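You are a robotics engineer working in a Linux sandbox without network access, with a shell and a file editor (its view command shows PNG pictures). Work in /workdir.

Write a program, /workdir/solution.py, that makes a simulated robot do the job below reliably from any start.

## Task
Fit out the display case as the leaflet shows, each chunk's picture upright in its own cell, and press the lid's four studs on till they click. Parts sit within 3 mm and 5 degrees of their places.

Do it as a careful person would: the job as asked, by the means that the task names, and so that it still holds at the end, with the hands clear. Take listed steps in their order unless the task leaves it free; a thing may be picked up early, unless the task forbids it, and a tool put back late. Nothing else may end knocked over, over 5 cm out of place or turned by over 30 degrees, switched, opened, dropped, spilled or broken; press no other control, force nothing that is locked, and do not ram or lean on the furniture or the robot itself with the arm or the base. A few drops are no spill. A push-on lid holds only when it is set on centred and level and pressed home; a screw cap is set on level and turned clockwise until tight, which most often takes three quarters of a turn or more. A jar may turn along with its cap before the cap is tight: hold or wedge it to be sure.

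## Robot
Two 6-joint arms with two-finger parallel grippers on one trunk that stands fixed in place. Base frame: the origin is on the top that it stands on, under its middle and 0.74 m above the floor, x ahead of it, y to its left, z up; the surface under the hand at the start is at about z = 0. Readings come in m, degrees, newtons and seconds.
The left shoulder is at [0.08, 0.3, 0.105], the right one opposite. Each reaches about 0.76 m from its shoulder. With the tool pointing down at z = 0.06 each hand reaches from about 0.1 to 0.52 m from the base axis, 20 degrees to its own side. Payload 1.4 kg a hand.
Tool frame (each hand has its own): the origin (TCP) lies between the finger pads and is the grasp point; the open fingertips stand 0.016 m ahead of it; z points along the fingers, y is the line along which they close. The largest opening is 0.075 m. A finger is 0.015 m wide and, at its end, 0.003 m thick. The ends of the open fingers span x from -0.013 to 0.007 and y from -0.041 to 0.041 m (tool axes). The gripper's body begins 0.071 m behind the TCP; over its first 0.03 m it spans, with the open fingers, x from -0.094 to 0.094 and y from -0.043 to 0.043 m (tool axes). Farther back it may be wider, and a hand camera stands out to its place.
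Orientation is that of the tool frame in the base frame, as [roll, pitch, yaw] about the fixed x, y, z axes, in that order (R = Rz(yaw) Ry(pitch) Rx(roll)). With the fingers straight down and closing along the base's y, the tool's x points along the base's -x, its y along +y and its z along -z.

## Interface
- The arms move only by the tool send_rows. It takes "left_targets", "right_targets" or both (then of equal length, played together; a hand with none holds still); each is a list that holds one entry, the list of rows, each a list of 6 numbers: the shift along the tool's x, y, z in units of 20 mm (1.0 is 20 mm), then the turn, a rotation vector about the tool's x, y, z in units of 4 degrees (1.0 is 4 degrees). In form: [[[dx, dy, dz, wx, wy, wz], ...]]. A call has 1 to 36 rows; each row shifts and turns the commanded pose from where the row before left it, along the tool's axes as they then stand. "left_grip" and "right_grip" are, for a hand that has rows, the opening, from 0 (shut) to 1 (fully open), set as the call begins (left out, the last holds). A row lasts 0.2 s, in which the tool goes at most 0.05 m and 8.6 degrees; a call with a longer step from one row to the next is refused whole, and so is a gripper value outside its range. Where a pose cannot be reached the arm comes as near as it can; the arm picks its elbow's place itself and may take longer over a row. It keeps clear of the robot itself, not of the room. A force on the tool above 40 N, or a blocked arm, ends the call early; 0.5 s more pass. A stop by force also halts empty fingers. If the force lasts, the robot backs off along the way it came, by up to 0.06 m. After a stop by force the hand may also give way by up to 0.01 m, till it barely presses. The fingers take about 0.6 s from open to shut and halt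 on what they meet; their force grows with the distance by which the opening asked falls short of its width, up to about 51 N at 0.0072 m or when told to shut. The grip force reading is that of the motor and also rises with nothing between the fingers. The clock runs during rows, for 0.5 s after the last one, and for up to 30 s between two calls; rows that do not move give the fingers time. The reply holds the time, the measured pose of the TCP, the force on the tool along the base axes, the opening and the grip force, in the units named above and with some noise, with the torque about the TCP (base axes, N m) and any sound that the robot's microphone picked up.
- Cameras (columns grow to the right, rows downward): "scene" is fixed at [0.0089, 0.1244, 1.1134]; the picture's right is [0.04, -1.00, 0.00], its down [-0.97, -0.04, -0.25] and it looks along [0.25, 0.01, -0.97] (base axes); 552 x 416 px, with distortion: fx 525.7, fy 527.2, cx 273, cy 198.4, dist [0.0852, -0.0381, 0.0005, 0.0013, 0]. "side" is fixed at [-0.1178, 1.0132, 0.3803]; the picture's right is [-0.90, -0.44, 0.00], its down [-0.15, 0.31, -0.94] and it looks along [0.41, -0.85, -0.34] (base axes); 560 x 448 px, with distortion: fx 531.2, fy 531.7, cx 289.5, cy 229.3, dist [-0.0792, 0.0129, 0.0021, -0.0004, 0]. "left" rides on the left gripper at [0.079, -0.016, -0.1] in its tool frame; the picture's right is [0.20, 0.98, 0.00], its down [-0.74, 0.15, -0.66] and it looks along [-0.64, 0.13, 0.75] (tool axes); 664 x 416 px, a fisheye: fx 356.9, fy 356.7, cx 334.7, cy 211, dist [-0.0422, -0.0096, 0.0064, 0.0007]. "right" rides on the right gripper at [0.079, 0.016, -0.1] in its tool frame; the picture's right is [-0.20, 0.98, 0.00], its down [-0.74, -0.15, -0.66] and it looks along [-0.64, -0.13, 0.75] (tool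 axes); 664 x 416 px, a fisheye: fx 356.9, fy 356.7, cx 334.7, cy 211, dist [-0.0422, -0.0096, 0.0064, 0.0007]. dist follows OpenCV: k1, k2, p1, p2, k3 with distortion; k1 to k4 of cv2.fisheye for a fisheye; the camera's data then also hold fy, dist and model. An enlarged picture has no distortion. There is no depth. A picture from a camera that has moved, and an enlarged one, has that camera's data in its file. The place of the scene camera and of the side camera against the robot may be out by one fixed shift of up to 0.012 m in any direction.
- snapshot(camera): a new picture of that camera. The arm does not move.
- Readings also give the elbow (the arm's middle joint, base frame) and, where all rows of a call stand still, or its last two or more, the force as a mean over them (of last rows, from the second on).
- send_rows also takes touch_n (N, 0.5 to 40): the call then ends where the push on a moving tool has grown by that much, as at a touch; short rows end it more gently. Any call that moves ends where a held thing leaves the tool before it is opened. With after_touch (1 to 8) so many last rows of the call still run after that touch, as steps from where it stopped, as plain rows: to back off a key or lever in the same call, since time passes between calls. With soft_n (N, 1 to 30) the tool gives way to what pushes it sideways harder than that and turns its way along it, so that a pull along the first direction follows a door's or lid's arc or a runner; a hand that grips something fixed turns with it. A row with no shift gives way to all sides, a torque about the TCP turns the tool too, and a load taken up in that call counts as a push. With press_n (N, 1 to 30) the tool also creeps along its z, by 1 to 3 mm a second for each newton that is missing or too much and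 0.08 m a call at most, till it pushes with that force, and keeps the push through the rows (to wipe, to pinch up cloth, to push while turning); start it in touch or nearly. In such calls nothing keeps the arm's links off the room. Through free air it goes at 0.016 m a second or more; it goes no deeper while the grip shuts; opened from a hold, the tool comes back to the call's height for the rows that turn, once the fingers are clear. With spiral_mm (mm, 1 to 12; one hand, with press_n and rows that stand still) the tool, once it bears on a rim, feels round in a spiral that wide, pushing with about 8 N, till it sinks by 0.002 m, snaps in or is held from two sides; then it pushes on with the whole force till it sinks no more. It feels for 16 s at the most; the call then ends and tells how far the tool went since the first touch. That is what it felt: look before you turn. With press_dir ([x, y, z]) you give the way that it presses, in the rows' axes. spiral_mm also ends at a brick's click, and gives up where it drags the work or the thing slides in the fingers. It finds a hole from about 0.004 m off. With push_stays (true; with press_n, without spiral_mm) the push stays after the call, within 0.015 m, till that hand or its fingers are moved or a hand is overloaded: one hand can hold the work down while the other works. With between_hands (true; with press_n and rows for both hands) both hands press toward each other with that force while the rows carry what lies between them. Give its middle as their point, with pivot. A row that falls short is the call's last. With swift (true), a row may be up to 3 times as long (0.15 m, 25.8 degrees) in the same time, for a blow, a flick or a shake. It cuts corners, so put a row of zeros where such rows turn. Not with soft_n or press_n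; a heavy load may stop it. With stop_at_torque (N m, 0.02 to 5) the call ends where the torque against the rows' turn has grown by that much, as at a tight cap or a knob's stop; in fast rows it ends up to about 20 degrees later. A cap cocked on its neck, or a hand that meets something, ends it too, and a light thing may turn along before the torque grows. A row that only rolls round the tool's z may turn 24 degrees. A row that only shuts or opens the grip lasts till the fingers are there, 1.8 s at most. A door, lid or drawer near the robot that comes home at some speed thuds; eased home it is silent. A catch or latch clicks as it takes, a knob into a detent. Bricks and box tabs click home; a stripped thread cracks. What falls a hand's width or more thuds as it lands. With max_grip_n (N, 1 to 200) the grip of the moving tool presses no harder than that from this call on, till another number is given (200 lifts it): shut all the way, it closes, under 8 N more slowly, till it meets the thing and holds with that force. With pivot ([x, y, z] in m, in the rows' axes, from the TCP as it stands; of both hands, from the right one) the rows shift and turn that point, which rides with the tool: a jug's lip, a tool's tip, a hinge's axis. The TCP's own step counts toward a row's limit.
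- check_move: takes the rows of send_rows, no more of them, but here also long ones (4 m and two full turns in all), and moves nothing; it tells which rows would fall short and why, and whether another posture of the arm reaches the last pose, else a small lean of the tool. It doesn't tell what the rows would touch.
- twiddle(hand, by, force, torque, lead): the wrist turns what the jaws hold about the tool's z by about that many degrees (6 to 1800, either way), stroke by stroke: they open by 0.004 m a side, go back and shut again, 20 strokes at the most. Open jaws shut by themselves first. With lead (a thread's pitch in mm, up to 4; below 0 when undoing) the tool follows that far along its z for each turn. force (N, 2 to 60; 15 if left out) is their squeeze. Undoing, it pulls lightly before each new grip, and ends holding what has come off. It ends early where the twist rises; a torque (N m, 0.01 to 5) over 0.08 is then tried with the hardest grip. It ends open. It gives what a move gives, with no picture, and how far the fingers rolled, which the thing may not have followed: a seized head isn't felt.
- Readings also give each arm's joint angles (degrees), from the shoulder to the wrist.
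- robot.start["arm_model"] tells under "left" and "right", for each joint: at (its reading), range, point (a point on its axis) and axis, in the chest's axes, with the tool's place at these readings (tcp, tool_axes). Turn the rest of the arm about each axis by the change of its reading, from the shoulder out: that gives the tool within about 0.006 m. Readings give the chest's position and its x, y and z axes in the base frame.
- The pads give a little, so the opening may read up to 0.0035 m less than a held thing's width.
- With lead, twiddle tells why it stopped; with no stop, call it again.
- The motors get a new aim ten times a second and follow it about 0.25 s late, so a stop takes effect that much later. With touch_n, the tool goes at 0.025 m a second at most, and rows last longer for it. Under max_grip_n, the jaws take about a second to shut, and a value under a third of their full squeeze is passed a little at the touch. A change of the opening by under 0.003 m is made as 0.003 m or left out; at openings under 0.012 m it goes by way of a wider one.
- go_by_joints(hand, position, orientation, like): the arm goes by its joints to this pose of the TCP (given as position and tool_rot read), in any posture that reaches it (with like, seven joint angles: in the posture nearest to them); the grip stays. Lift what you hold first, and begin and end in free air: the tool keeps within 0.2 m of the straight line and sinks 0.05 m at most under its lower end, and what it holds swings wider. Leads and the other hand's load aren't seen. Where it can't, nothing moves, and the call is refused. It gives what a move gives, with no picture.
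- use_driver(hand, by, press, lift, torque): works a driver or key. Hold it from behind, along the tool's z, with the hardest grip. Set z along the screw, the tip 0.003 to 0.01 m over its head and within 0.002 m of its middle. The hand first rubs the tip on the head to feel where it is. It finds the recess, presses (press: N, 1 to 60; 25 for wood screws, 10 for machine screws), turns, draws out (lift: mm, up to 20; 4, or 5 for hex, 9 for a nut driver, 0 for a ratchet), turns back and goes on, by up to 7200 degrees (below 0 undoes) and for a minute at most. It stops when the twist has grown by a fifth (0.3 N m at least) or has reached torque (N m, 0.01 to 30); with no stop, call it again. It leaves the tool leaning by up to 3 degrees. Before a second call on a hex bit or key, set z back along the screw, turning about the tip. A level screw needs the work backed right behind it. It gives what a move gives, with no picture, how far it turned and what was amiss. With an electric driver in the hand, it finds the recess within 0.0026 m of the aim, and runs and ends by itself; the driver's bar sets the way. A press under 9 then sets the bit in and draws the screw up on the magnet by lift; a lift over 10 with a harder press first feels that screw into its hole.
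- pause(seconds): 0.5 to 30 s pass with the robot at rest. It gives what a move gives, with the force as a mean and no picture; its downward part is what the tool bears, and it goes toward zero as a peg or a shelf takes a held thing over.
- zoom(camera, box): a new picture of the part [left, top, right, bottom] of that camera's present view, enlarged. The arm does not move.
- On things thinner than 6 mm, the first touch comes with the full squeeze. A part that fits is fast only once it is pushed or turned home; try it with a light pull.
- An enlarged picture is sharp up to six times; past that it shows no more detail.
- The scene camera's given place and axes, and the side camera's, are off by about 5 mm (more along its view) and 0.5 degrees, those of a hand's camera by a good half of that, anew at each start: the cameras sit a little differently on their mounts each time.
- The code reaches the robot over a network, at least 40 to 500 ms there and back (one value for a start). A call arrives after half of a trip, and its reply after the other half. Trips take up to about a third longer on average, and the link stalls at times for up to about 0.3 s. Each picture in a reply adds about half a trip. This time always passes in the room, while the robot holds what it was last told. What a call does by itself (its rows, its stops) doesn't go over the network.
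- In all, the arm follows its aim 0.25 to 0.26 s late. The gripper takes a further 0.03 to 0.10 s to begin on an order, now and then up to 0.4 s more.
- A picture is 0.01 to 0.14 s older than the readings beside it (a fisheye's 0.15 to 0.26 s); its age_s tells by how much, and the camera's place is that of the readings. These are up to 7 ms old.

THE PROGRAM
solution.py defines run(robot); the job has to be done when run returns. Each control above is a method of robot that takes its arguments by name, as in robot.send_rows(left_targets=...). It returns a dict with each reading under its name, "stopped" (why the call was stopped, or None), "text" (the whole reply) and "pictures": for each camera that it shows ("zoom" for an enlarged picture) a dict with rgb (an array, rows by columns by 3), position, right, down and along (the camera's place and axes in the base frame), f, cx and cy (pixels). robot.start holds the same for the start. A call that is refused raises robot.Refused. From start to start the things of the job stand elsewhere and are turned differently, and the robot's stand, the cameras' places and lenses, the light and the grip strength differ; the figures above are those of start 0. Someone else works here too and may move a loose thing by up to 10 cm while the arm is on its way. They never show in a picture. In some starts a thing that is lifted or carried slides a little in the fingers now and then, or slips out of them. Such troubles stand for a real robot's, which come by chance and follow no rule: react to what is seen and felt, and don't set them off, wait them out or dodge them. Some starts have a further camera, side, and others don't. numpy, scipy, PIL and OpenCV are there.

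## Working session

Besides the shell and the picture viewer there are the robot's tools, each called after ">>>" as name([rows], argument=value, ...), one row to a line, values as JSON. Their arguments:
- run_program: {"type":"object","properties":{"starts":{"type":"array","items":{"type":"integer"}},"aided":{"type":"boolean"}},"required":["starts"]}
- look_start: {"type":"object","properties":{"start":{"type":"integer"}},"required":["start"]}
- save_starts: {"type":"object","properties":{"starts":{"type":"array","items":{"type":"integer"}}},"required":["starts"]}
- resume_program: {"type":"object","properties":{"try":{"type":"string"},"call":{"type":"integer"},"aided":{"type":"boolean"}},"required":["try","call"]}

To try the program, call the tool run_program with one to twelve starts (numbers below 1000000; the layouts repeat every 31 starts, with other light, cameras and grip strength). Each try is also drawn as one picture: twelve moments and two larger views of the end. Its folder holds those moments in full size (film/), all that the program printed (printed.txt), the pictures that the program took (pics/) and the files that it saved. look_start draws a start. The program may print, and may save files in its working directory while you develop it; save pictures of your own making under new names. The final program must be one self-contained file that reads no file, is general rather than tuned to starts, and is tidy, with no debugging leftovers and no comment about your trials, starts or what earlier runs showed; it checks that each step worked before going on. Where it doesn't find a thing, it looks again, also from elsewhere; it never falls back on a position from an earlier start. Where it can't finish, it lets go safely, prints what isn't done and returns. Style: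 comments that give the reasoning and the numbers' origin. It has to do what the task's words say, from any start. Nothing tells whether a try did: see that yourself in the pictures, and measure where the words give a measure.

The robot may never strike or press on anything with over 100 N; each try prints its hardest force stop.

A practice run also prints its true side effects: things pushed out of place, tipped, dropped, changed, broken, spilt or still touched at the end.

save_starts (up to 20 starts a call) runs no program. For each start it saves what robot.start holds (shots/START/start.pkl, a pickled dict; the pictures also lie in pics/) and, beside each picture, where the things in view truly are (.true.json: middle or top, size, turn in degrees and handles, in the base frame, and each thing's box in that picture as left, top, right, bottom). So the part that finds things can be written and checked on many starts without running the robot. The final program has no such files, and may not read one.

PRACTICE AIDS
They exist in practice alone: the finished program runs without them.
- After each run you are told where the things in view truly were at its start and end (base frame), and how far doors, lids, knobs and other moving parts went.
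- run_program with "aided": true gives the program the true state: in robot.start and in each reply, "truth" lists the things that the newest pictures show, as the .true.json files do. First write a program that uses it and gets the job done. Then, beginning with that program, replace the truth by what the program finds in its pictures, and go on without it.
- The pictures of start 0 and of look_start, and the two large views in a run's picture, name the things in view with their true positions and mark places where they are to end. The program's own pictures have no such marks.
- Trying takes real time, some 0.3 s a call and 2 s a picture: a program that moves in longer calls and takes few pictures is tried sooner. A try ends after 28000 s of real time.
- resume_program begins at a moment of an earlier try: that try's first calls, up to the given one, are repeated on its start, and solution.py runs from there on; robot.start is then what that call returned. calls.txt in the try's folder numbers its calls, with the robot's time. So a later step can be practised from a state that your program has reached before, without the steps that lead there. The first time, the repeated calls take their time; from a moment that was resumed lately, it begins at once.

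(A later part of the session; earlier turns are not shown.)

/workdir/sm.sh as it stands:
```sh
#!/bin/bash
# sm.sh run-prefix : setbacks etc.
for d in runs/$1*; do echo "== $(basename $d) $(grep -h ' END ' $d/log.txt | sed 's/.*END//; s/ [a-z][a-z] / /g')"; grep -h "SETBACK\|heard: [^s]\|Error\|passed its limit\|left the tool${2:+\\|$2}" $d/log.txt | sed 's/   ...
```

>>> run_program(starts=[33,37,49,59,51,56,53,31,35,42,46,173], aided=true)

```text
start 33: the program ran to its end; ended at 1197 s after 602 calls; force stops 0; side effects: none; picture: runs/081_start33/film.png
truly, at the start (base frame, m): display case middle [0.325, -0.19, 0.024], turned 101.0 degrees; long divider middle [0.336, 0.135, 0.019], turned -72.0 degrees; short divider middle [0.245, 0.105, 0.019], turned -72.0 degrees; short divider middle [0.275, 0.115, 0.019], turned -72.0 degrees; short divider middle [0.306, 0.125, 0.019], turned -72.0 degrees; red painted chunk middle [0.277, -0.436, 0.01], turned -55.0 degrees; yellow painted chunk middle [0.095, -0.608, 0.01], turned -172.0 degrees; blue painted chunk middle [0.333, -0.546, 0.01], turned -15.0 degrees; pink painted chunk middle [0.177, -0.464, 0.01], turned 157.0 degrees; green painted chunk middle [0.125, -0.353, 0.01], turned 84.0 degrees; black painted chunk middle [0.468, -0.327, 0.01], turned 15.0 degrees; orange painted chunk middle [0.521, -0.574, 0.01], turned -161.0 degrees; purple painted chunk middle [0.436, -0.656, 0.01], turned 129.0 degrees; clear lid middle [0.529, -0.454, 0.012], turned -177.0 degrees; press stud middle [0.218, 0.009, 0.008], turned 19.0 degrees; press stud middle [0.141, -0.047, 0.008], turned -63.0 degrees
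truly, at the end (base frame, m): display case middle [0.324, -0.191, 0.024], turned 101.0 degrees; long divider middle [0.323, -0.191, 0.022], turned 101.0 degrees; short divider middle [0.311, -0.124, 0.022], turned -169.0 degrees; short divider middle [0.336, -0.258, 0.022], turned -169.0 degrees; short divider middle [0.324, -0.19, 0.022], turned -169.0 degrees; red painted chunk middle [0.311, -0.296, 0.018], turned 100.0 degrees; yellow painted chunk middle [0.299, -0.23, 0.018], turned 101.0 degrees; blue painted chunk middle [0.287, -0.164, 0.018], turned 100.0 degrees; pink painted chunk middle [0.274, -0.096, 0.018], turned 101.0 degrees; green painted chunk middle [0.373, -0.286, 0.018], turned 100.0 degrees; black painted chunk middle [0.359, -0.218, 0.018], turned 101.0 degrees; orange painted chunk middle [0.348, -0.151, 0.018], turned 101.0 degrees; purple painted chunk middle [0.335, -0.085, 0.018], turned 101.0 degrees; clear lid middle [0.323, -0.191, 0.048], turned -79.0 degrees; press stud middle [0.286, -0.339, 0.048], turned -75.0 degrees; press stud middle [0.413, -0.315, 0.048], turned -173.0 degrees
The display case is fitted out and its studs have clicked.

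start 37: the program ran to its end; ended at 1592 s after 763 calls; force stops 0; side effects: none; picture: runs/081_start37/film.png
truly, at the start (base frame, m): display case middle [0.24, 0.172, 0.024], turned -79.0 degrees; long divider middle [0.246, 0.568, 0.019], turned -86.0 degrees; short divider middle [0.151, 0.561, 0.019], turned -86.0 degrees; short divider middle [0.182, 0.563, 0.019], turned -86.0 degrees; short divider middle [0.214, 0.565, 0.019], turned -86.0 degrees; red painted chunk middle [0.383, 0.125, 0.01], turned -144.0 degrees; yellow painted chunk middle [0.279, -0.261, 0.01], turned 84.0 degrees; blue painted chunk middle [0.262, -0.089, 0.01], turned -117.0 degrees; pink painted chunk middle [0.113, -0.167, 0.01], turned 172.0 degrees; green painted chunk middle [0.182, -0.077, 0.01], turned 175.0 degrees; black painted chunk middle [0.276, -0.167, 0.01], turned -37.0 degrees; orange painted chunk middle [0.187, -0.156, 0.01], turned -32.0 degrees; purple painted chunk middle [0.013, 0.087, 0.01], turned -63.0 degrees; clear lid middle [0.477, -0.178, 0.012], turned -58.0 degrees; press stud middle [0.007, 0.364, 0.008], turned -113.0 degrees; press stud middle [0.403, 0.49, 0.008], turned 106.0 degrees
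truly, at the end (base frame, m): display case middle [0.239, 0.172, 0.024], turned -80.0 degrees; long divider middle [0.239, 0.172, 0.022], turned 100.0 degrees; short divider middle [0.251, 0.105, 0.022], turned -169.0 degrees; short divider middle [0.227, 0.239, 0.022], turned -169.0 degrees; short divider middle [0.239, 0.172, 0.022], turned -169.0 degrees; red painted chunk middle [0.25, 0.277, 0.018], turned -80.0 degrees; yellow painted chunk middle [0.262, 0.211, 0.018], turned -80.0 degrees; blue painted chunk middle [0.274, 0.144, 0.018], turned -80.0 degrees; pink painted chunk middle [0.289, 0.078, 0.018], turned -79.0 degrees; green painted chunk middle [0.19, 0.267, 0.018], turned -79.0 degrees; black painted chunk middle [0.202, 0.2, 0.018], turned -79.0 degrees; orange painted chunk middle [0.215, 0.132, 0.018], turned -80.0 degrees; purple painted chunk middle [0.227, 0.066, 0.018], turned -80.0 degrees; clear lid middle [0.239, 0.172, 0.048], turned -79.0 degrees; press stud middle [0.201, 0.023, 0.048], turned 77.0 degrees; press stud middle [0.15, 0.297, 0.048], turned 27.0 degrees
The display case is fitted out and its studs have clicked.

start 49: the program ran to its end; ended at 1107 s after 574 calls; force stops 0; side effects: none; picture: runs/081_start49/film.png
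truly, at the start (base frame, m): display case middle [0.336, 0.169, 0.024], turned 91.0 degrees; long divider middle [0.483, 0.53, 0.019], turned -98.0 degrees; short divider middle [0.388, 0.544, 0.019], turned -98.0 degrees; short divider middle [0.42, 0.539, 0.019], turned -98.0 degrees; short divider middle [0.451, 0.535, 0.019], turned -98.0 degrees; red painted chunk middle [0.341, -0.033, 0.01], turned 11.0 degrees; yellow painted chunk middle [0.091, 0.099, 0.01], turned -111.0 degrees; blue painted chunk middle [0.183, -0.132, 0.01], turned 156.0 degrees; pink painted chunk middle [0.472, 0.3, 0.01], turned -165.0 degrees; green painted chunk middle [0.158, -0.268, 0.01], turned 157.0 degrees; black painted chunk middle [0.173, 0.081, 0.01], turned 136.0 degrees; orange painted chunk middle [0.127, -0.06, 0.01], turned -119.0 degrees; purple painted chunk middle [0.18, 0.209, 0.01], turned 114.0 degrees; clear lid middle [0.565, -0.148, 0.012], turned -15.0 degrees; press stud middle [0.354, 0.442, 0.008], turned 70.0 degrees; press stud middle [0.32, 0.521, 0.008], turned 106.0 degrees
truly, at the end (base frame, m): display case middle [0.335, 0.168, 0.024], turned 91.0 degrees; long divider middle [0.335, 0.168, 0.022], turned 91.0 degrees; short divider middle [0.334, 0.236, 0.022], turned -179.0 degrees; short divider middle [0.336, 0.1, 0.022], turned -179.0 degrees; short divider middle [0.335, 0.168, 0.022], turned -179.0 degrees; red painted chunk middle [0.306, 0.066, 0.018], turned 91.0 degrees; yellow painted chunk middle [0.304, 0.133, 0.018], turned 91.0 degrees; blue painted chunk middle [0.303, 0.201, 0.018], turned 91.0 degrees; pink painted chunk middle [0.303, 0.269, 0.018], turned 91.0 degrees; green painted chunk middle [0.369, 0.067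, 0.018], turned 91.0 degrees; black painted chunk middle [0.366, 0.135, 0.018], turned 92.0 degrees; orange painted chunk middle [0.366, 0.202, 0.018], turned 91.0 degrees; purple painted chunk middle [0.365, 0.271, 0.018], turned 91.0 degrees; clear lid middle [0.335, 0.168, 0.048], turned 91.0 degrees; press stud middle [0.268, 0.306, 0.048], turned 101.0 degrees; press stud middle [0.273, 0.028, 0.048], turned 62.0 degrees
The display case is fitted out and its studs have clicked.

start 59: the program ran to its end; ended at 1325 s after 646 calls; force stops 0; side effects: none; picture: runs/081_start59/film.png
truly, at the start (base frame, m): display case middle [0.338, 0.2, 0.024], turned -90.0 degrees; long divider middle [0.318, 0.584, 0.019], turned -67.0 degrees; short divider middle [0.23, 0.546, 0.019], turned -67.0 degrees; short divider middle [0.26, 0.559, 0.019], turned -67.0 degrees; short divider middle [0.289, 0.572, 0.019], turned -67.0 degrees; red painted chunk middle [0.132, 0.081, 0.01], turned -36.0 degrees; yellow painted chunk middle [0.268, -0.153, 0.01], turned -120.0 degrees; blue painted chunk middle [0.338, 0.0, 0.01], turned 75.0 degrees; pink painted chunk middle [0.227, 0.299, 0.01], turned 21.0 degrees; green painted chunk middle [0.436, -0.175, 0.01], turned -94.0 degrees; black painted chunk middle [0.101, -0.179, 0.01], turned 73.0 degrees; orange painted chunk middle [0.299, -0.085, 0.01], turned 79.0 degrees; purple painted chunk middle [0.484, 0.103, 0.01], turned 40.0 degrees; clear lid middle [0.576, -0.123, 0.012], turned -92.0 degrees; press stud middle [0.444, 0.364, 0.008], turned 68.0 degrees; press stud middle [0.287, 0.412, 0.008], turned 53.0 degrees
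truly, at the end (base frame, m): display case middle [0.338, 0.2, 0.024], turned -90.0 degrees; long divider middle [0.338, 0.2, 0.022], turned -90.0 degrees; short divider middle [0.338, 0.132, 0.022], turned -180.0 degrees; short divider middle [0.337, 0.268, 0.022], turned -180.0 degrees; short divider middle [0.338, 0.2, 0.022], turned -180.0 degrees; red painted chunk middle [0.368, 0.302, 0.018], turned -90.0 degrees; yellow painted chunk middle [0.368, 0.233, 0.018], turned -89.0 degrees; blue painted chunk middle [0.369, 0.166, 0.018], turned -90.0 degrees; pink painted chunk middle [0.369, 0.098, 0.018], turned -90.0 degrees; green painted chunk middle [0.306, 0.302, 0.018], turned -90.0 degrees; black painted chunk middle [0.306, 0.234, 0.018], turned -89.0 degrees; orange painted chunk middle [0.307, 0.166, 0.018], turned -90.0 degrees; purple painted chunk middle [0.308, 0.098, 0.018], turned -90.0 degrees; clear lid middle [0.337, 0.2, 0.048], turned 90.0 degrees; press stud middle [0.402, 0.339, 0.048], turned 84.0 degrees; press stud middle [0.273, 0.061, 0.048], turned 173.0 degrees
The display case is fitted out and its studs have clicked.

start 51: the program ran to its end; ended at 1148 s after 611 calls; force stops 0; side effects: none; picture: runs/081_start51/film.png
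truly, at the start (base frame, m): display case middle [0.166, 0.024, 0.024], turned 98.0 degrees; long divider middle [0.402, 0.313, 0.019], turned -99.0 degrees; short divider middle [0.308, 0.329, 0.019], turned -99.0 degrees; short divider middle [0.339, 0.323, 0.019], turned -99.0 degrees; short divider middle [0.371, 0.318, 0.019], turned -99.0 degrees; red painted chunk middle [0.162, -0.358, 0.01], turned -157.0 degrees; yellow painted chunk middle [0.239, -0.29, 0.01], turned -58.0 degrees; blue painted chunk middle [0.318, -0.154, 0.01], turned -105.0 degrees; pink painted chunk middle [0.182, -0.434, 0.01], turned -156.0 degrees; green painted chunk middle [0.406, -0.342, 0.01], turned 18.0 degrees; black painted chunk middle [0.234, -0.199, 0.01], turned -124.0 degrees; orange painted chunk middle [0.309, -0.22, 0.01], turned 63.0 degrees; purple painted chunk middle [0.355, -0.277, 0.01], turned 88.0 degrees; clear lid middle [0.58, -0.367, 0.012], turned -63.0 degrees; press stud middle [0.619, 0.312, 0.008], turned 104.0 degrees; press stud middle [0.343, 0.136, 0.008], turned 108.0 degrees
truly, at the end (base frame, m): display case middle [0.167, 0.024, 0.024], turned 98.0 degrees; long divider middle [0.167, 0.024, 0.022], turned -82.0 degrees; short divider middle [0.158, 0.091, 0.022], turned -172.0 degrees; short divider middle [0.177, -0.043, 0.022], turned -172.0 degrees; short divider middle [0.167, 0.024, 0.022], turned -172.0 degrees; red painted chunk middle [0.151, -0.081, 0.018], turned 98.0 degrees; yellow painted chunk middle [0.141, -0.013, 0.018], turned 98.0 degrees; blue painted chunk middle [0.131, 0.054, 0.018], turned 98.0 degrees; pink painted chunk middle [0.122, 0.121, 0.018], turned 99.0 degrees; green painted chunk middle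 [0.213, -0.072, 0.018], turned 98.0 degrees; black painted chunk middle [0.202, -0.006, 0.018], turned 98.0 degrees; orange painted chunk middle [0.193, 0.062, 0.018], turned 98.0 degrees; purple painted chunk middle [0.184, 0.129, 0.018], turned 98.0 degrees; clear lid middle [0.167, 0.023, 0.048], turned 98.0 degrees; press stud middle [0.212, 0.171, 0.048], turned -114.0 degrees; press stud middle [0.122, -0.123, 0.048], turned 86.0 degrees
The display case is fitted out and its studs have clicked.

start 56: the program ran to its end; ended at 1121 s after 572 calls; force stops 0; side effects: none; picture: runs/081_start56/film.png
truly, at the start (base frame, m): display case middle [0.359, 0.214, 0.024], turned -95.0 degrees; long divider middle [0.262, 0.529, 0.019], turned -106.0 degrees; short divider middle [0.169, 0.555, 0.019], turned -106.0 degrees; short divider middle [0.2, 0.547, 0.019], turned -106.0 degrees; short divider middle [0.231, 0.538, 0.019], turned -106.0 degrees; red painted chunk middle [0.141, -0.176, 0.01], turned 51.0 degrees; yellow painted chunk middle [0.206, 0.145, 0.01], turned 113.0 degrees; blue painted chunk middle [0.211, -0.2, 0.01], turned -79.0 degrees; pink painted chunk middle [0.093, 0.005, 0.01], turned 0.0 degrees; green painted chunk middle [0.259, -0.033, 0.01], turned 44.0 degrees; black painted chunk middle [0.315, -0.107, 0.01], turned 78.0 degrees; orange painted chunk middle [0.184, -0.276, 0.01], turned -27.0 degrees; purple painted chunk middle [0.229, -0.094, 0.01], turned -145.0 degrees; clear lid middle [0.468, -0.124, 0.012], turned -81.0 degrees; press stud middle [0.634, 0.599, 0.008], turned -45.0 degrees; press stud middle [0.501, 0.328, 0.008], turned -156.0 degrees
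truly, at the end (base frame, m): display case middle [0.359, 0.214, 0.024], turned -95.0 degrees; long divider middle [0.359, 0.214, 0.022], turned -95.0 degrees; short divider middle [0.352, 0.147, 0.022], turned 175.0 degrees; short divider middle [0.365, 0.282, 0.022], turned 175.0 degrees; short divider middle [0.359, 0.214, 0.022], turned 175.0 degrees; red painted chunk middle [0.399, 0.312, 0.018], turned -96.0 degrees; yellow painted chunk middle [0.393, 0.245, 0.018], turned -95.0 degrees; blue painted chunk middle [0.386, 0.178, 0.018], turned -95.0 degrees; pink painted chunk middle [0.379, 0.109, 0.018], turned -95.0 degrees; green painted chunk middle [0.338, 0.318, 0.018], turned -95.0 degrees; black painted chunk middle [0.332, 0.251, 0.018], turned -95.0 degrees; orange painted chunk middle [0.325, 0.184, 0.018], turned -95.0 degrees; purple painted chunk middle [0.318, 0.116, 0.018], turned -95.0 degrees; clear lid middle [0.358, 0.215, 0.048], turned 85.0 degrees; press stud middle [0.281, 0.082, 0.048], turned -110.0 degrees; press stud middle [0.437, 0.347, 0.048], turned 109.0 degrees
The display case is fitted out and its studs have clicked.

start 53: the program ran to its end; ended at 1130 s after 534 calls; force stops 0; side effects: none; picture: runs/081_start53/film.png
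truly, at the start (base frame, m): display case middle [0.233, -0.118, 0.024], turned 107.0 degrees; long divider middle [0.32, 0.235, 0.019], turned -90.0 degrees; short divider middle [0.224, 0.235, 0.019], turned -90.0 degrees; short divider middle [0.256, 0.235, 0.019], turned -90.0 degrees; short divider middle [0.288, 0.235, 0.019], turned -90.0 degrees; red painted chunk middle [0.319, -0.649, 0.01], turned -67.0 degrees; yellow painted chunk middle [0.169, -0.488, 0.01], turned 144.0 degrees; blue painted chunk middle [0.187, -0.642, 0.01], turned -128.0 degrees; pink painted chunk middle [0.3, -0.463, 0.01], turned 2.0 degrees; green painted chunk middle [0.52, -0.304, 0.01], turned -99.0 degrees; black painted chunk middle [0.403, -0.263, 0.01], turned -121.0 degrees; orange painted chunk middle [0.323, -0.4, 0.01], turned 0.0 degrees; purple painted chunk middle [0.407, -0.1, 0.01], turned -45.0 degrees; clear lid middle [0.506, -0.544, 0.012], turned 122.0 degrees; press stud middle [0.577, 0.275, 0.008], turned -14.0 degrees; press stud middle [0.396, 0.029, 0.008], turned -49.0 degrees
truly, at the end (base frame, m): display case middle [0.233, -0.118, 0.024], turned 107.0 degrees; long divider middle [0.233, -0.118, 0.022], turned -73.0 degrees; short divider middle [0.214, -0.053, 0.022], turned -163.0 degrees; short divider middle [0.252, -0.184, 0.022], turned -163.0 degrees; short divider middle [0.233, -0.118, 0.022], turned -164.0 degrees; red painted chunk middle [0.233, -0.225, 0.018], turned 107.0 degrees; yellow painted chunk middle [0.212, -0.16, 0.018], turned 107.0 degrees; blue painted chunk middle [0.194, -0.096, 0.018], turned 107.0 degrees; pink painted chunk middle [0.174, -0.03, 0.018], turned 107.0 degrees; green painted chunk middle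 [0.291, -0.208, 0.018], turned 107.0 degrees; black painted chunk middle [0.273, -0.142, 0.018], turned 108.0 degrees; orange painted chunk middle [0.253, -0.077, 0.018], turned 107.0 degrees; purple painted chunk middle [0.233, -0.012, 0.018], turned 107.0 degrees; clear lid middle [0.233, -0.119, 0.048], turned -73.0 degrees; press stud middle [0.255, 0.033, 0.048], turned -75.0 degrees; press stud middle [0.131, -0.004, 0.048], turned -148.0 degrees
The display case is fitted out and its studs have clicked.

start 31: the program ran to its end; ended at 1068 s after 530 calls; force stops 0; side effects: none; picture: runs/081_start31/film.png
truly, at the start (base frame, m): display case middle [0.363, 0.103, 0.024], turned -176.0 degrees; long divider middle [0.249, 0.432, 0.019], turned -110.0 degrees; short divider middle [0.159, 0.465, 0.019], turned -110.0 degrees; short divider middle [0.189, 0.454, 0.019], turned -110.0 degrees; short divider middle [0.219, 0.443, 0.019], turned -110.0 degrees; red painted chunk middle [0.191, 0.226, 0.01], turned -88.0 degrees; yellow painted chunk middle [0.093, 0.0, 0.01], turned 175.0 degrees; blue painted chunk middle [0.348, -0.129, 0.01], turned 149.0 degrees; pink painted chunk middle [0.434, 0.325, 0.01], turned 30.0 degrees; green painted chunk middle [0.15, -0.174, 0.01], turned 97.0 degrees; black painted chunk middle [0.329, -0.037, 0.01], turned 19.0 degrees; orange painted chunk middle [0.321, -0.21, 0.01], turned -28.0 degrees; purple painted chunk middle [0.228, -0.159, 0.01], turned 4.0 degrees; clear lid middle [0.559, -0.132, 0.012], turned -2.0 degrees; press stud middle [0.098, 0.561, 0.008], turned 155.0 degrees; press stud middle [0.407, 0.451, 0.008], turned -112.0 degrees
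truly, at the end (base frame, m): display case middle [0.363, 0.105, 0.024], turned -176.0 degrees; long divider middle [0.363, 0.105, 0.022], turned -176.0 degrees; short divider middle [0.296, 0.101, 0.022], turned 94.0 degrees; short divider middle [0.431, 0.109, 0.022], turned 94.0 degrees; short divider middle [0.364, 0.104, 0.022], turned 94.0 degrees; red painted chunk middle [0.466, 0.079, 0.018], turned -177.0 degrees; yellow painted chunk middle [0.398, 0.076, 0.018], turned -176.0 degrees; blue painted chunk middle [0.331, 0.07, 0.018], turned -177.0 degrees; pink painted chunk middle [0.263, 0.065, 0.018], turned -176.0 degrees; green painted chunk middle [0.464, 0.139, 0.018], turned -177.0 degrees; black painted chunk middle [0.395, 0.137, 0.018], turned -177.0 degrees; orange painted chunk middle [0.328, 0.133, 0.018], turned -176.0 degrees; purple painted chunk middle [0.259, 0.13, 0.018], turned -176.0 degrees; clear lid middle [0.364, 0.105, 0.048], turned 4.0 degrees; press stud middle [0.498, 0.178, 0.048], turned 129.0 degrees; press stud middle [0.506, 0.048, 0.048], turned -169.0 degrees
Not fitted: green chunk

start 35: the program ran to its end; ended at 1170 s after 557 calls; force stops 0; side effects: none; picture: runs/081_start35/film.png
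truly, at the start (base frame, m): display case middle [0.281, 0.072, 0.024], turned 0.0 degrees; long divider middle [0.338, 0.357, 0.019], turned -90.0 degrees; short divider middle [0.242, 0.357, 0.019], turned -90.0 degrees; short divider middle [0.274, 0.357, 0.019], turned -90.0 degrees; short divider middle [0.306, 0.357, 0.019], turned -90.0 degrees; red painted chunk middle [0.181, -0.285, 0.01], turned 78.0 degrees; yellow painted chunk middle [0.294, -0.105, 0.01], turned -62.0 degrees; blue painted chunk middle [0.178, -0.457, 0.01], turned 153.0 degrees; pink painted chunk middle [0.304, -0.382, 0.01], turned 127.0 degrees; green painted chunk middle [0.352, -0.516, 0.01], turned 100.0 degrees; black painted chunk middle [0.283, -0.169, 0.01], turned -16.0 degrees; orange painted chunk middle [0.277, -0.536, 0.01], turned 30.0 degrees; purple painted chunk middle [0.174, -0.165, 0.01], turned -126.0 degrees; clear lid middle [0.559, -0.336, 0.012], turned 129.0 degrees; press stud middle [0.304, 0.182, 0.008], turned -127.0 degrees; press stud middle [0.446, 0.234, 0.008], turned 18.0 degrees
truly, at the end (base frame, m): display case middle [0.281, 0.073, 0.024], turned 0.0 degrees; long divider middle [0.281, 0.073, 0.022], turned 0.0 degrees; short divider middle [0.349, 0.074, 0.022], turned -90.0 degrees; short divider middle [0.213, 0.073, 0.022], turned -90.0 degrees; short divider middle [0.281, 0.073, 0.022], turned -90.0 degrees; red painted chunk middle [0.179, 0.103, 0.018], turned 0.0 degrees; yellow painted chunk middle [0.247, 0.104, 0.018], turned 0.0 degrees; blue painted chunk middle [0.315, 0.103, 0.018], turned 1.0 degrees; pink painted chunk middle [0.383, 0.103, 0.018], turned 0.0 degrees; green painted chunk middle [0.18, 0.042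, 0.018], turned 0.0 degrees; black painted chunk middle [0.247, 0.042, 0.018], turned 0.0 degrees; orange painted chunk middle [0.315, 0.042, 0.018], turned -1.0 degrees; purple painted chunk middle [0.382, 0.042, 0.018], turned 0.0 degrees; clear lid middle [0.281, 0.073, 0.048], turned -180.0 degrees; press stud middle [0.42, 0.008, 0.048], turned -170.0 degrees; press stud middle [0.42, 0.138, 0.048], turned 94.0 degrees
The display case is fitted out and its studs have clicked.

start 42: the program ran to its end; ended at 1335 s after 583 calls; force stops 0; side effects: none; picture: runs/081_start42/film.png
truly, at the start (base frame, m): display case middle [0.231, 0.161, 0.024], turned -94.0 degrees; long divider middle [0.328, 0.48, 0.019], turned -73.0 degrees; short divider middle [0.237, 0.451, 0.019], turned -73.0 degrees; short divider middle [0.267, 0.461, 0.019], turned -73.0 degrees; short divider middle [0.298, 0.47, 0.019], turned -73.0 degrees; red painted chunk middle [0.321, -0.113, 0.01], turned 106.0 degrees; yellow painted chunk middle [0.283, -0.21, 0.01], turned -178.0 degrees; blue painted chunk middle [0.418, -0.315, 0.01], turned 100.0 degrees; pink painted chunk middle [0.368, 0.205, 0.01], turned 147.0 degrees; green painted chunk middle [0.382, -0.025, 0.01], turned 170.0 degrees; black painted chunk middle [0.224, -0.25, 0.01], turned -29.0 degrees; orange painted chunk middle [0.218, -0.148, 0.01], turned -3.0 degrees; purple painted chunk middle [0.293, -0.42, 0.01], turned -152.0 degrees; clear lid middle [0.538, -0.172, 0.012], turned 168.0 degrees; press stud middle [0.404, 0.326, 0.008], turned 115.0 degrees; press stud middle [0.528, 0.539, 0.008], turned 84.0 degrees
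truly, at the end (base frame, m): display case middle [0.231, 0.161, 0.024], turned -94.0 degrees; long divider middle [0.23, 0.161, 0.022], turned -94.0 degrees; short divider middle [0.225, 0.093, 0.022], turned -4.0 degrees; short divider middle [0.236, 0.228, 0.022], turned -4.0 degrees; short divider middle [0.23, 0.16, 0.022], turned -4.0 degrees; red painted chunk middle [0.269, 0.26, 0.018], turned -95.0 degrees; yellow painted chunk middle [0.264, 0.191, 0.018], turned -94.0 degrees; blue painted chunk middle [0.259, 0.124, 0.018], turned -95.0 degrees; pink painted chunk middle [0.254, 0.056, 0.018], turned -94.0 degrees; green painted chunk middle [0.208, 0.264, 0.018], turned -94.0 degrees; black painted chunk middle [0.203, 0.197, 0.018], turned -94.0 degrees; orange painted chunk middle [0.196, 0.13, 0.018], turned -94.0 degrees; purple painted chunk middle [0.191, 0.062, 0.018], turned -95.0 degrees; clear lid middle [0.23, 0.16, 0.048], turned -94.0 degrees; press stud middle [0.177, 0.304, 0.048], turned -130.0 degrees; press stud middle [0.285, 0.017, 0.048], turned -71.0 degrees
The display case is fitted out and its studs have clicked.

start 46: the program ran to its end; ended at 1459 s after 615 calls; force stops 0; side effects: none; picture: runs/081_start46/film.png
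truly, at the start (base frame, m): display case middle [0.34, 0.2, 0.024], turned -90.0 degrees; long divider middle [0.45, 0.526, 0.019], turned -101.0 degrees; short divider middle [0.356, 0.545, 0.019], turned -101.0 degrees; short divider middle [0.387, 0.539, 0.019], turned -101.0 degrees; short divider middle [0.419, 0.533, 0.019], turned -101.0 degrees; red painted chunk middle [0.315, -0.134, 0.01], turned 93.0 degrees; yellow painted chunk middle [0.334, -0.36, 0.01], turned -108.0 degrees; blue painted chunk middle [0.12, 0.083, 0.01], turned -125.0 degrees; pink painted chunk middle [0.459, 0.124, 0.01], turned 147.0 degrees; green painted chunk middle [0.274, -0.287, 0.01], turned 130.0 degrees; black painted chunk middle [0.099, 0.159, 0.01], turned -60.0 degrees; orange painted chunk middle [0.308, -0.016, 0.01], turned -162.0 degrees; purple painted chunk middle [0.464, 0.222, 0.01], turned 122.0 degrees; clear lid middle [0.529, -0.13, 0.012], turned -29.0 degrees; press stud middle [0.248, 0.653, 0.008], turned 52.0 degrees; press stud middle [0.456, 0.325, 0.008], turned 77.0 degrees
truly, at the end (base frame, m): display case middle [0.34, 0.2, 0.024], turned -90.0 degrees; long divider middle [0.339, 0.2, 0.022], turned 90.0 degrees; short divider middle [0.339, 0.132, 0.022], turned -180.0 degrees; short divider middle [0.339, 0.267, 0.022], turned -180.0 degrees; short divider middle [0.339, 0.199, 0.022], turned -180.0 degrees; red painted chunk middle [0.37, 0.302, 0.018], turned -90.0 degrees; yellow painted chunk middle [0.369, 0.233, 0.018], turned -90.0 degrees; blue painted chunk middle [0.37, 0.166, 0.018], turned -90.0 degrees; pink painted chunk middle [0.37, 0.098, 0.018], turned -90.0 degrees; green painted chunk middle [0.308, 0.301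, 0.018], turned -90.0 degrees; black painted chunk middle [0.308, 0.234, 0.018], turned -90.0 degrees; orange painted chunk middle [0.309, 0.165, 0.018], turned -90.0 degrees; purple painted chunk middle [0.308, 0.098, 0.018], turned -90.0 degrees; clear lid middle [0.339, 0.2, 0.048], turned -90.0 degrees; press stud middle [0.405, 0.339, 0.048], turned 8.0 degrees; press stud middle [0.405, 0.061, 0.048], turned 74.0 degrees
The display case is fitted out and its studs have clicked.

start 173: the program ran to its end; ended at 1029 s after 590 calls; force stops 0; side effects: none; picture: runs/081_start173/film.png
truly, at the start (base frame, m): display case middle [0.336, 0.169, 0.024], turned 91.0 degrees; long divider middle [0.483, 0.53, 0.019], turned -98.0 degrees; short divider middle [0.388, 0.544, 0.019], turned -98.0 degrees; short divider middle [0.42, 0.539, 0.019], turned -98.0 degrees; short divider middle [0.451, 0.535, 0.019], turned -98.0 degrees; red painted chunk middle [0.341, -0.033, 0.01], turned 11.0 degrees; yellow painted chunk middle [0.091, 0.099, 0.01], turned -111.0 degrees; blue painted chunk middle [0.183, -0.132, 0.01], turned 156.0 degrees; pink painted chunk middle [0.472, 0.3, 0.01], turned -165.0 degrees; green painted chunk middle [0.158, -0.268, 0.01], turned 157.0 degrees; black painted chunk middle [0.173, 0.081, 0.01], turned 136.0 degrees; orange painted chunk middle [0.127, -0.06, 0.01], turned -119.0 degrees; purple painted chunk middle [0.18, 0.209, 0.01], turned 114.0 degrees; clear lid middle [0.565, -0.148, 0.012], turned -15.0 degrees; press stud middle [0.354, 0.442, 0.008], turned 70.0 degrees; press stud middle [0.32, 0.521, 0.008], turned 106.0 degrees
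truly, at the end (base frame, m): display case middle [0.335, 0.168, 0.024], turned 91.0 degrees; long divider middle [0.335, 0.168, 0.022], turned 91.0 degrees; short divider middle [0.334, 0.236, 0.022], turned -179.0 degrees; short divider middle [0.336, 0.1, 0.022], turned -179.0 degrees; short divider middle [0.335, 0.168, 0.022], turned -179.0 degrees; red painted chunk middle [0.306, 0.067, 0.018], turned 91.0 degrees; yellow painted chunk middle [0.305, 0.134, 0.018], turned 91.0 degrees; blue painted chunk middle [0.304, 0.202, 0.018], turned 91.0 degrees; pink painted chunk middle [0.303, 0.269, 0.018], turned 91.0 degrees; green painted chunk middle [0.368, 0.067, 0.018], turned 91.0 degrees; black painted chunk middle [0.367, 0.135, 0.018], turned 92.0 degrees; orange painted chunk middle [0.366, 0.202, 0.018], turned 90.0 degrees; purple painted chunk middle [0.365, 0.27, 0.018], turned 91.0 degrees; clear lid middle [0.335, 0.168, 0.048], turned 91.0 degrees; press stud middle [0.268, 0.306, 0.048], turned 161.0 degrees; press stud middle [0.403, 0.03, 0.048], turned 62.0 degrees
The display case is fitted out and its studs have clicked.
```

```bash
cd /workdir && ./sm.sh 081 '' 8
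```

```text
== 081_start173  1.5/0 0.7/0 0.8/0 0.9/0 0.5/0 0.6/1 0.8/-1 0.9/0
 334 116 SETBACK#1 the red chunk was not where it had been @ place fetch take_up take sight_part sight expect
 372 138 SETBACK#2 the red chunk does not sit in its place @ place check_seated
 511 218 SETBACK#3 the blue chunk does not sit in its place @ place check_seated
 755 362 SETBACK#4 the purple chunk does not sit in its place @ place check_seated
1081 535 l  the held thing left the tool
1081 535 SETBACK#5 the left arm was held up @ place fetch set_aside put_down travel follow
== 081_start31  2.4/-1 1.2/0 1.7/-1 2.0/0 4.3/-1 1.3/-1 1.2/0 1.2/0
== 081_start33  2.3/-1 1.1/0 0.5/-1 0.8/0 1.2/-1 2.0/0 0.7/0 0.1/0
 630 172 SETBACK#1 the red chunk does not sit in its place @ place check_seated
== 081_start35  1.0/0 0.0/0 1.0/1 1.0/0 1.0/0 0.0/0 0.0/-1 1.0/0
 544 201 SETBACK#1 the pink chunk was not where it had been @ place fetch take_up take sight_part sight expect
== 081_start37  2.0/0 1.6/0 1.4/0 2.1/1 0.8/1 0.6/1 1.3/0 0.8/0
 868 367 SETBACK#1 the black chunk does not sit in its place @ place check_seated
== 081_start42  0.6/-1 1.8/0 1.1/-1 1.4/0 1.2/0 0.6/0 1.9/0 2.0/-1
 495 159 SETBACK#1 the red chunk does not sit in its place @ place check_seated
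== 081_start46  1.0/0 2.2/0 1.0/0 1.0/0 1.4/0 1.0/0 1.0/0 1.0/0
 580 161 SETBACK#1 the red chunk does not sit in its place @ place check_seated
 908 326 SETBACK#2 the green chunk does not sit in its place @ place check_seated
== 081_start49  0.6/0 0.8/0 0.6/0 0.9/0 1.3/0 0.7/1 0.8/0 0.9/0
 472 181 SETBACK#1 the blue chunk was not where it had been @ place fetch take_up take sight_part sight
== 081_start51  0.6/0 1.0/0 0.9/0 0.3/1 1.3/0 0.8/0 0.0/0 0.6/0
 705 271 SETBACK#1 the black chunk was not where it had been @ place fetch take_up take sight_part sight expect
1216 537 l  the held thing left the tool
1216 537 SETBACK#2 the left arm was held up @ place fetch take_up put_down travel follow
== 081_start53  0.4/0 1.4/0 1.6/0 0.7/0 2.1/0 0.7/1 0.6/0 0.6/0
 825 350 SETBACK#1 the lid was not where it had been @ place fetch take_up take sight_part sight expect
== 081_start56  0.9/-1 0.2/0 1.1/0 2.1/0 1.0/0 1.0/0 1.2/0 1.5/0
== 081_start59  1.0/0 1.4/1 0.0/0 0.0/0 1.0/0 1.0/1 0.0/0 1.0/0
 774 304 SETBACK#1 the green chunk does not sit in its place @ place check_seated
```

```bash
cd /workdir && grep -n "inspected\| left \|leant\|eased\|thumb" runs/081_start31/log.txt | grep -v 'fit#\|plan' | cut -c1-170 | sed 's/  */ /g' | tail -75; cat exp/trace.py
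```

```text
655: 914 363 inspected red chunk [ 0.84 -0.24 0. 0. -0. 0.14]
657: 914 363 inspected yellow chunk [ 0.82 -0.94 -0. -0. 0. 0.48]
659: 914 363 inspected blue chunk [ 0.59 0.27 -0. -0. -0. -0.17]
661: 914 363 inspected pink chunk [-0.49 0.33 0. 0. 0. 0.19]
663: 914 363 inspected green chunk [-0.59 1.53 0.01 0. 0. -0.34]
665: 914 363 inspected black chunk [ 1.15 -0.15 -0. -0. 0. -0.29]
667: 914 363 inspected orange chunk [0.01 0.44 0. 0. 0. 0.13]
669: 914 363 inspected purple chunk [ 0.9 -0.85 -0.01 0. 0. 0.2 ]
722: 972 391 inspected red chunk [ 0.93 -0.1 0. 0. 0. -0.07]
724: 972 391 inspected yellow chunk [ 0.89 -1.07 -0. -0. 0. 0.37]
726: 972 391 inspected blue chunk [ 0.4 0.2 -0. -0. -0. -0.66]
728: 972 391 inspected pink chunk [-0.08 -0. 0. 0. -0. -0.19]
730: 972 391 inspected green chunk [-0.55 1.42 0.01 0. 0. -0.01]
732: 972 391 inspected black chunk [ 0.85 -0.11 -0. -0. 0. -0.21]
734: 972 391 inspected orange chunk [-0.36 0.13 0. 0. 0. 0.1 ]
736: 972 391 inspected purple chunk [ 0.25 -0.99 -0.01 0. 0. 0.42]
771:1022 414 leant 11 [ 0.21 -0.11 -0.21 0.07 0.06 0.08] [ 0.01 0.03 -0.01]
773:1028 415 leant 17 [-1.1 0.73 -1.6 0.45 0.2 -0.2 ] [-0.12 0. -0.08]
775:1035 416 leant 22 [-1.09 1.4 -2.54 0.66 0.23 -0.24] [-0.11 0. 0. ]
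777:1037 417 eased [-0.01 0.44 -1.01 0.26 -0.05 -0.15] [0. 0.04 0.07]
822:1096 446 leant 11 [-0.2 0.76 -1.32 0.08 0.18 -0. ] [-0.05 -0.07 0. ]
824:1102 447 leant 17 [-3.09 1.94 -4.1 0.39 0.46 -0.13] [-0.07 -0.16 0. ]
826:1108 448 leant 22 [-4.34 3.1 -6.04 0.72 1.18 -0.03] [-0.09 -0.2 0.03]
828:1115 449 leant 26 [-4.92 4.07 -8.42 0.89 1.54 -0.04] [-0.08 -0.23 0. ]
830:1118 450 eased [-0.58 0.37 -1.82 0.03 0.19 -0.01] [ 0. -0.07 0.01]
877:1183 480 leant 11 [ 0.19 0.29 -1.07 -0.08 -0.18 -0. ] [-0.01 0.04 0.02]
879:1190 481 leant 17 [-0.88 0.15 -2.83 0.09 0.4 -0.02] [-0.02 -0.14 0. ]
881:1197 482 leant 22 [-3.34 2.43 -5.99 0.43 1.12 0.18] [ 0.1 -0.22 0. ]
883:1201 483 eased [-0.21 1.85 -2.06 0.07 0.09 0.1 ] [ 0.06 -0.08 0. ]
923:1261 509 leant 11 [-0.3 -0.1 -0.55 -0.11 -0.16 -0.26] [-0.02 0. 0.03]
925:1268 510 leant 17 [-0.4 -0.52 -0.8 0.02 -0.01 -0.4 ] [-0.02 0.05 -0.03]
927:1275 511 leant 22 [-0.77 -0.31 -1.99 0.35 0.22 -0.37] [-0.04 -0.03 -0.03]
929:1283 512 leant 26 [-1.1 1.35 -3.47 0.63 0.36 -0.33] [-0.02 0.05 0.02]
931:1286 513 eased [ 0.29 0.28 -1.41 0.25 -0.08 -0.21] [-0.03 -0.02 0.02]
940:1298 518 inspected red chunk [ 1.08 1.07 0. 0. -0. -0.37]
942:1298 518 inspected yellow chunk [ 1.3 -0.18 -0. -0. -0. -0.13]
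944:1298 518 inspected blue chunk [ 0.86 0.95 -0. -0. -0. -0.14]
946:1298 518 inspected pink chunk [ 0.39 2.12 0. 0. -0. -0.16]
948:1298 518 inspected green chunk [-0.76 2.63 0.01 0. 0.01 -0.46]
950:1298 518 inspected black chunk [ 0.87 0.15 -0. -0. 0. -0.26]
952:1298 518 inspected orange chunk [-0.68 0.71 -0. 0. 0. 0.13]
954:1298 518 inspected purple chunk [-0.15 -0.3 -0.01 0. 0. 0.79]
import pickle, time, os
LIMIT=3300
np.set_printoptions(precision=2, suppress=True, linewidth=250)
U_=np.r_[[MM]*3,[DEG]*3]
_st={'n':0,'t0':time.time(),'calls':0,'pics':[]}
def log(*a):
    with open('log.txt','a') as f: print('%4d %3d'%(time.time()-_st['t0'],_st['calls']),*a,file=f)
def trace(kind,*a):
    if time.time()-_st['t0']>LIMIT: raise TimeoutError('too long')
    if kind=='reply':
        a[0].reply=a[1]; P=_st.setdefault('P',{}); N={}; z=lambda t:(t['centre'][0]+1j*t['centre'][1])*1000
        for t in a[1].get('truth') or []:
            k=t['name'][:3]
            if k=='dis': _st['c']=t
            c=_st.get('c',t); r=(z(t)-z(c))*np.exp(-1j*np.radians(c['yaw']))
            if k=='sho': k+='%+d'%round(r.real/68)
            if k=='pre': k='st'+'-+'[int(r.real>0)]+'-+'[int(r.imag>0)]
            if abs(r.real)<150 and abs(r.imag)<75 and t['centre'][2] in((.048,) if k[:2] in('st','cl') else (.017,.018,.022,.024)): N[k]=np.array(t['centre'][:2])/MM
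            else: P.pop(k,0)
        D={k:(v-P[k]).round().astype(int).tolist() for k,v in N.items() if k in P and np.abs(v-P[k]).max()>0.5}; P.update(N)
        if 'red' in P and sum(np.abs(v).sum() for v in D.values())>3 and len(D)>2: log('JOLT',str(D).replace("'","").replace(', ',',').replace(': ',''))
    elif kind=='send':
        side,n,opt,r=a; _st['calls']+=1; _st['truth']=r.get('truth',_st.get('truth'))
        extra=[l for l in r['text'].split('\n') if not l.startswith(('left_','right_','clock','chest','left joints','right joints'))]
        log('  send',side[0],n,{k:(round(v,2) if isinstance(v,float) else v) for k,v in opt.items() if k!='press_dir'},np.array(r[side+'_position'])/MM,'F',r.get(side+'_mean force',r[side+'_contact_force']),'gap',r[side+'_finger_gap'],r['stopped'] or '',*extra)
    elif kind=='overview':
        job,m=a; d=dict(m.__dict__); d['rgb']=np.clip(m.rgb,0,255).astype('uint8')
        pickle.dump({'start':job.robot.start,'q':[x.q for x in job.arms],'mos':d,'mat':job.mat},open('over.pkl','wb'))
    elif kind=='setback':
        dump(a[1])
        import traceback; log('SETBACK#%d'%_st['dumps'],a[0],'@',' '.join(f.name for f in traceback.extract_tb(__import__('sys').exc_info()[2])[1:]))
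    elif kind=='left':
        job,part,seat=a; t=''
        c=tr('disp'); key=part.name[:5] if part not in job.studs+[job.lid] else 'press' if part in job.studs else 'clear'
        key='red' if key.startswith('red') else key
        if c and tr(key):
            C=standing(*c[0][0][:2],c[0][1]*DEG)@inverse(job.case.T)@part.site.T@seat; b=min(tr(key),key=lambda x:length(x[0]-C[:3,3]))
            t='TRUE %s yaw %.0f tilt %s'%((carry(inverse(C),b[0])/MM).round(1),(b[1]-yaw_of(C)/DEG+90)%180-90,b[2])
        log('LEFT',part.name,(as_six(inverse(seat)@inverse(part.site.T)@part.T)/U_).round(1),'max %.1f'%(np.abs(job.off_seat(part,seat)).max()/MM),t)
    elif kind=='found':
        job,t=a
        if t.handled: log('FOUND',t.name,[k for k in ('upright','flat','on_side','on_bevel','on_head','cornered') if getattr(t,k,0) is getattr(t.lie,'usual',t.lie)],carry(t.T,t.shape.middle)/MM,'z',t.T[:3,2],'x',t.T[:3,0],'TRUE',sorted(tr(t.name[:3] if t not in job.studs else 'press'),key=lambda x:length(x[0]-t.T[:3,3]))[:1])
    elif kind=='measured':
        job,thing,cam,fit,doubt=a; arm=cam.parent
        if arm in job.arms:
            with open('meas.pkl','ab') as f: pickle.dump(dict(n=_st['n'],name=thing.name,side=arm.side,q=arm.q,load=arm.load and arm.load.name,held=job.hand_of(thing) is arm,parent=getattr(thing.parent,'name',None),G=fit.T,info=fit.information,pull=fit.pull,guess=inverse(cam.T)@thing.T,doubt=doubt,T=thing.T,cam=cam.local,err=arm.error.copy(),truth=_st.get('truth'),share=fit.share,F=arm.reply[arm.side+'_contact_force']),f)
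    elif kind=='picture':
        _st['calls']+=1; a[0].n=len(_st['pics']); _st['pics'].append(0)
    elif kind=='fit':
        thing,pics,guess,cov,fit,others=a; _st['n']+=1
        log('  fit#%d'%_st['n'],thing.name,pics[0].camera,len(pics),'share %.2f n %d'%(fit.share,fit.count),'d',as_six(inverse(guess)@fit.T)/U_,'sd',np.sqrt(np.diag(fit.cov))/U_)
        ims=[]
        for pic in pics:
            im=np.ascontiguousarray((255*(np.clip(pic.rgb[...,::-1],0,255)/255)**0.75).astype('uint8'))
            for T,col in ((guess,(0,0,255)),(fit.T,(0,255,255))):
                if isinstance(thing.shape,Chunk): X=np.vstack([circle(.0135,.019,30),line((-.007,-.0106,.019),(.007,-.0106,.019),2*MM)[:,:3]])
                else: X=thing.shape.outline(pic,T,others)[0] if T is fit.T else thing.shape.corners
                for uv in pic.project(carry(T,X)): cv2.circle(im,tuple(np.int32(np.clip(uv,-1e4,1e4)*16)),9,col,-1,cv2.LINE_AA,4)
            if pic.width>700:
                c=np.clip(pic.project(fit.T[:3,3]).astype(int)-[300,220],0,[pic.width-600,pic.height-440]); im=im[c[1]:c[1]+440,c[0]:c[0]+600]
            ims.append(cv2.imencode('.jpg',im,[1,88])[1])
        with open('fits.pkl','ab') as f: pickle.dump((_st['n'],thing.name,ims,[getattr(p,'n',0) if p.width<700 else -1 for p in pics],guess,fit.T,cov,[({k:getattr(getattr(s,'knob',s),k) for k in ('faces','materials','middle','radius')} if s is not LID else None,T) for s,T in others if length(carry(T,s.middle)-fit.T[:3,3])<s.radius+thing.shape.radius+.15],fit.share),f)
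    else: log(kind,*a)
def dump(job):
    M=job.belief.members; idx=lambda m: None if m is None else -1 if m is job.belief else M.index(m)
    S=[{k:(idx(v) if k in('parent','load') else v) for k,v in m.__dict__.items() if k in('parent','load','local','error','q','gap','known','fitted','command','reading','handled','shunned')} for m in M]
    for s,m in zip(S,M):
        if getattr(m,'lie',None): s['lie_name']=[k for k in ('upright','flat','on_side','on_bevel','on_head','cornered') if getattr(m,k,0) is getattr(m.lie,'usual',m.lie)][0]
    _st['dumps']=_st.get('dumps',0)+1
    pickle.dump({'S':S,'cov':job.belief.cov,'mat':job.mat,'truth':_st.get('truth')},open('state%d.pkl'%_st['dumps'],'wb'))
def tr(name): return [(t['centre'],t['yaw'],t['tilt']) for t in _st['truth'] or [] if t['name'].startswith(name)]
```

```bash
cd /workdir && grep -h "JOLT\|LEFT.*chunk" runs/081_start31/log.txt | cut -c1-190 | sed 's/  */ /g'; echo; for d in runs/081*; do echo $d; grep -h "JOLT" $d/log.txt | cut -c1-150| sed 's/  */ /g'; grep inspected $d/log.txt | tail -8 | python3 -c "
import sys,re,math
print(' '.join('%.1f'%math.hypot(*map(float,re.findall(r'-?\d+\.\d*',l.split('[')[1])[:2])) for l in sys.stdin))"; done
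```

```text
 502 142 LEFT red chunk [ 0.4 0.5 0. 0. -0. -0.1] max 0.5 TRUE [ 1. 1.1 10.5] yaw -1 tilt 0
 567 175 LEFT yellow chunk [ 0.7 -0.7 -0. 0. 0. 0.1] max 0.7 TRUE [ 1. -0.6 10.5] yaw 0 tilt 0
 606 198 LEFT blue chunk [ 0.2 0.6 -0. -0. -0. 0. ] max 0.7 TRUE [ 0.3 0.7 10.5] yaw 0 tilt 0
 649 221 LEFT pink chunk [-0.2 0.4 0. 0. 0. 0.4] max 0.5 TRUE [-0.6 0. 10.5] yaw 0 tilt 0
 726 261 LEFT green chunk [-0.3 0.9 0. 0. 0. -0.3] max 0.9 TRUE [-0.3 2.1 10.5] yaw -1 tilt 0
 769 284 LEFT black chunk [ 0.8 -0.7 -0. -0. 0. -0.3] max 0.9 TRUE [ 0.8 0.2 10.5] yaw -1 tilt 0
 845 324 LEFT orange chunk [-0.1 0.2 0. 0. 0. 0.2] max 0.3 TRUE [-1.1 -0.4 10.5] yaw 0 tilt 0
 909 361 LEFT purple chunk [ 0.7 -1.5 -0. -0. 0. -0. ] max 1.5 TRUE [-0.1 -2.2 10.5] yaw -1 tilt 0
1178 478 JOLT {dis[0,1],sho+1[-1,0],sho-1[0,-1],sho+0[1,0],pin[-1,-1],gre[1,-1],cle[1,2]}

runs/081_start173
0.4 0.2 0.5 0.2 0.3 1.2 0.4 0.7
runs/081_start31
1178 478 JOLT {dis[0,1],sho+1[-1,0],sho-1[0,-1],sho+0[1,0],pin[-1,-1],gre[1,-1],cle[1,2]}
1.5 1.3 1.3 2.2 2.7 0.9 1.0 0.3
runs/081_start33
 722 221 JOLT {dis[-1,0],lon[-1,0],sho+1[-1,0],yel[0,-1]}
1340 538 JOLT {dis[0,-1],lon[-1,-1],sho-1[-1,-1],red[-2,0],yel[-1,0],blu[-1,0],gre[-1,-1],bla[-1,-1]}
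0.4 0.9 0.5 1.3 0.8 0.7 0.3 1.2
runs/081_start35
0.3 1.3 0.6 0.6 1.0 0.3 0.6 1.1
runs/081_start37
0.8 1.5 1.2 0.8 1.2 1.2 1.0 0.3
runs/081_start42
0.4 0.7 0.5 0.8 0.5 0.9 1.1 0.9
runs/081_start46
0.5 0.4 0.3 0.6 0.6 0.7 0.9 1.4
runs/081_start49
0.3 1.2 1.1 0.3 1.0 0.9 1.0 0.7
runs/081_start51
0.7 0.9 0.6 1.1 0.6 0.6 0.9 0.7
runs/081_start53
0.4 0.7 1.4 0.6 0.8 0.7 0.5 0.4
runs/081_start56
0.7 0.4 0.5 0.5 1.0 1.2 0.2 0.0
runs/081_start59
0.3 1.1 0.7 0.6 0.2 0.4 0.7 0.3
```

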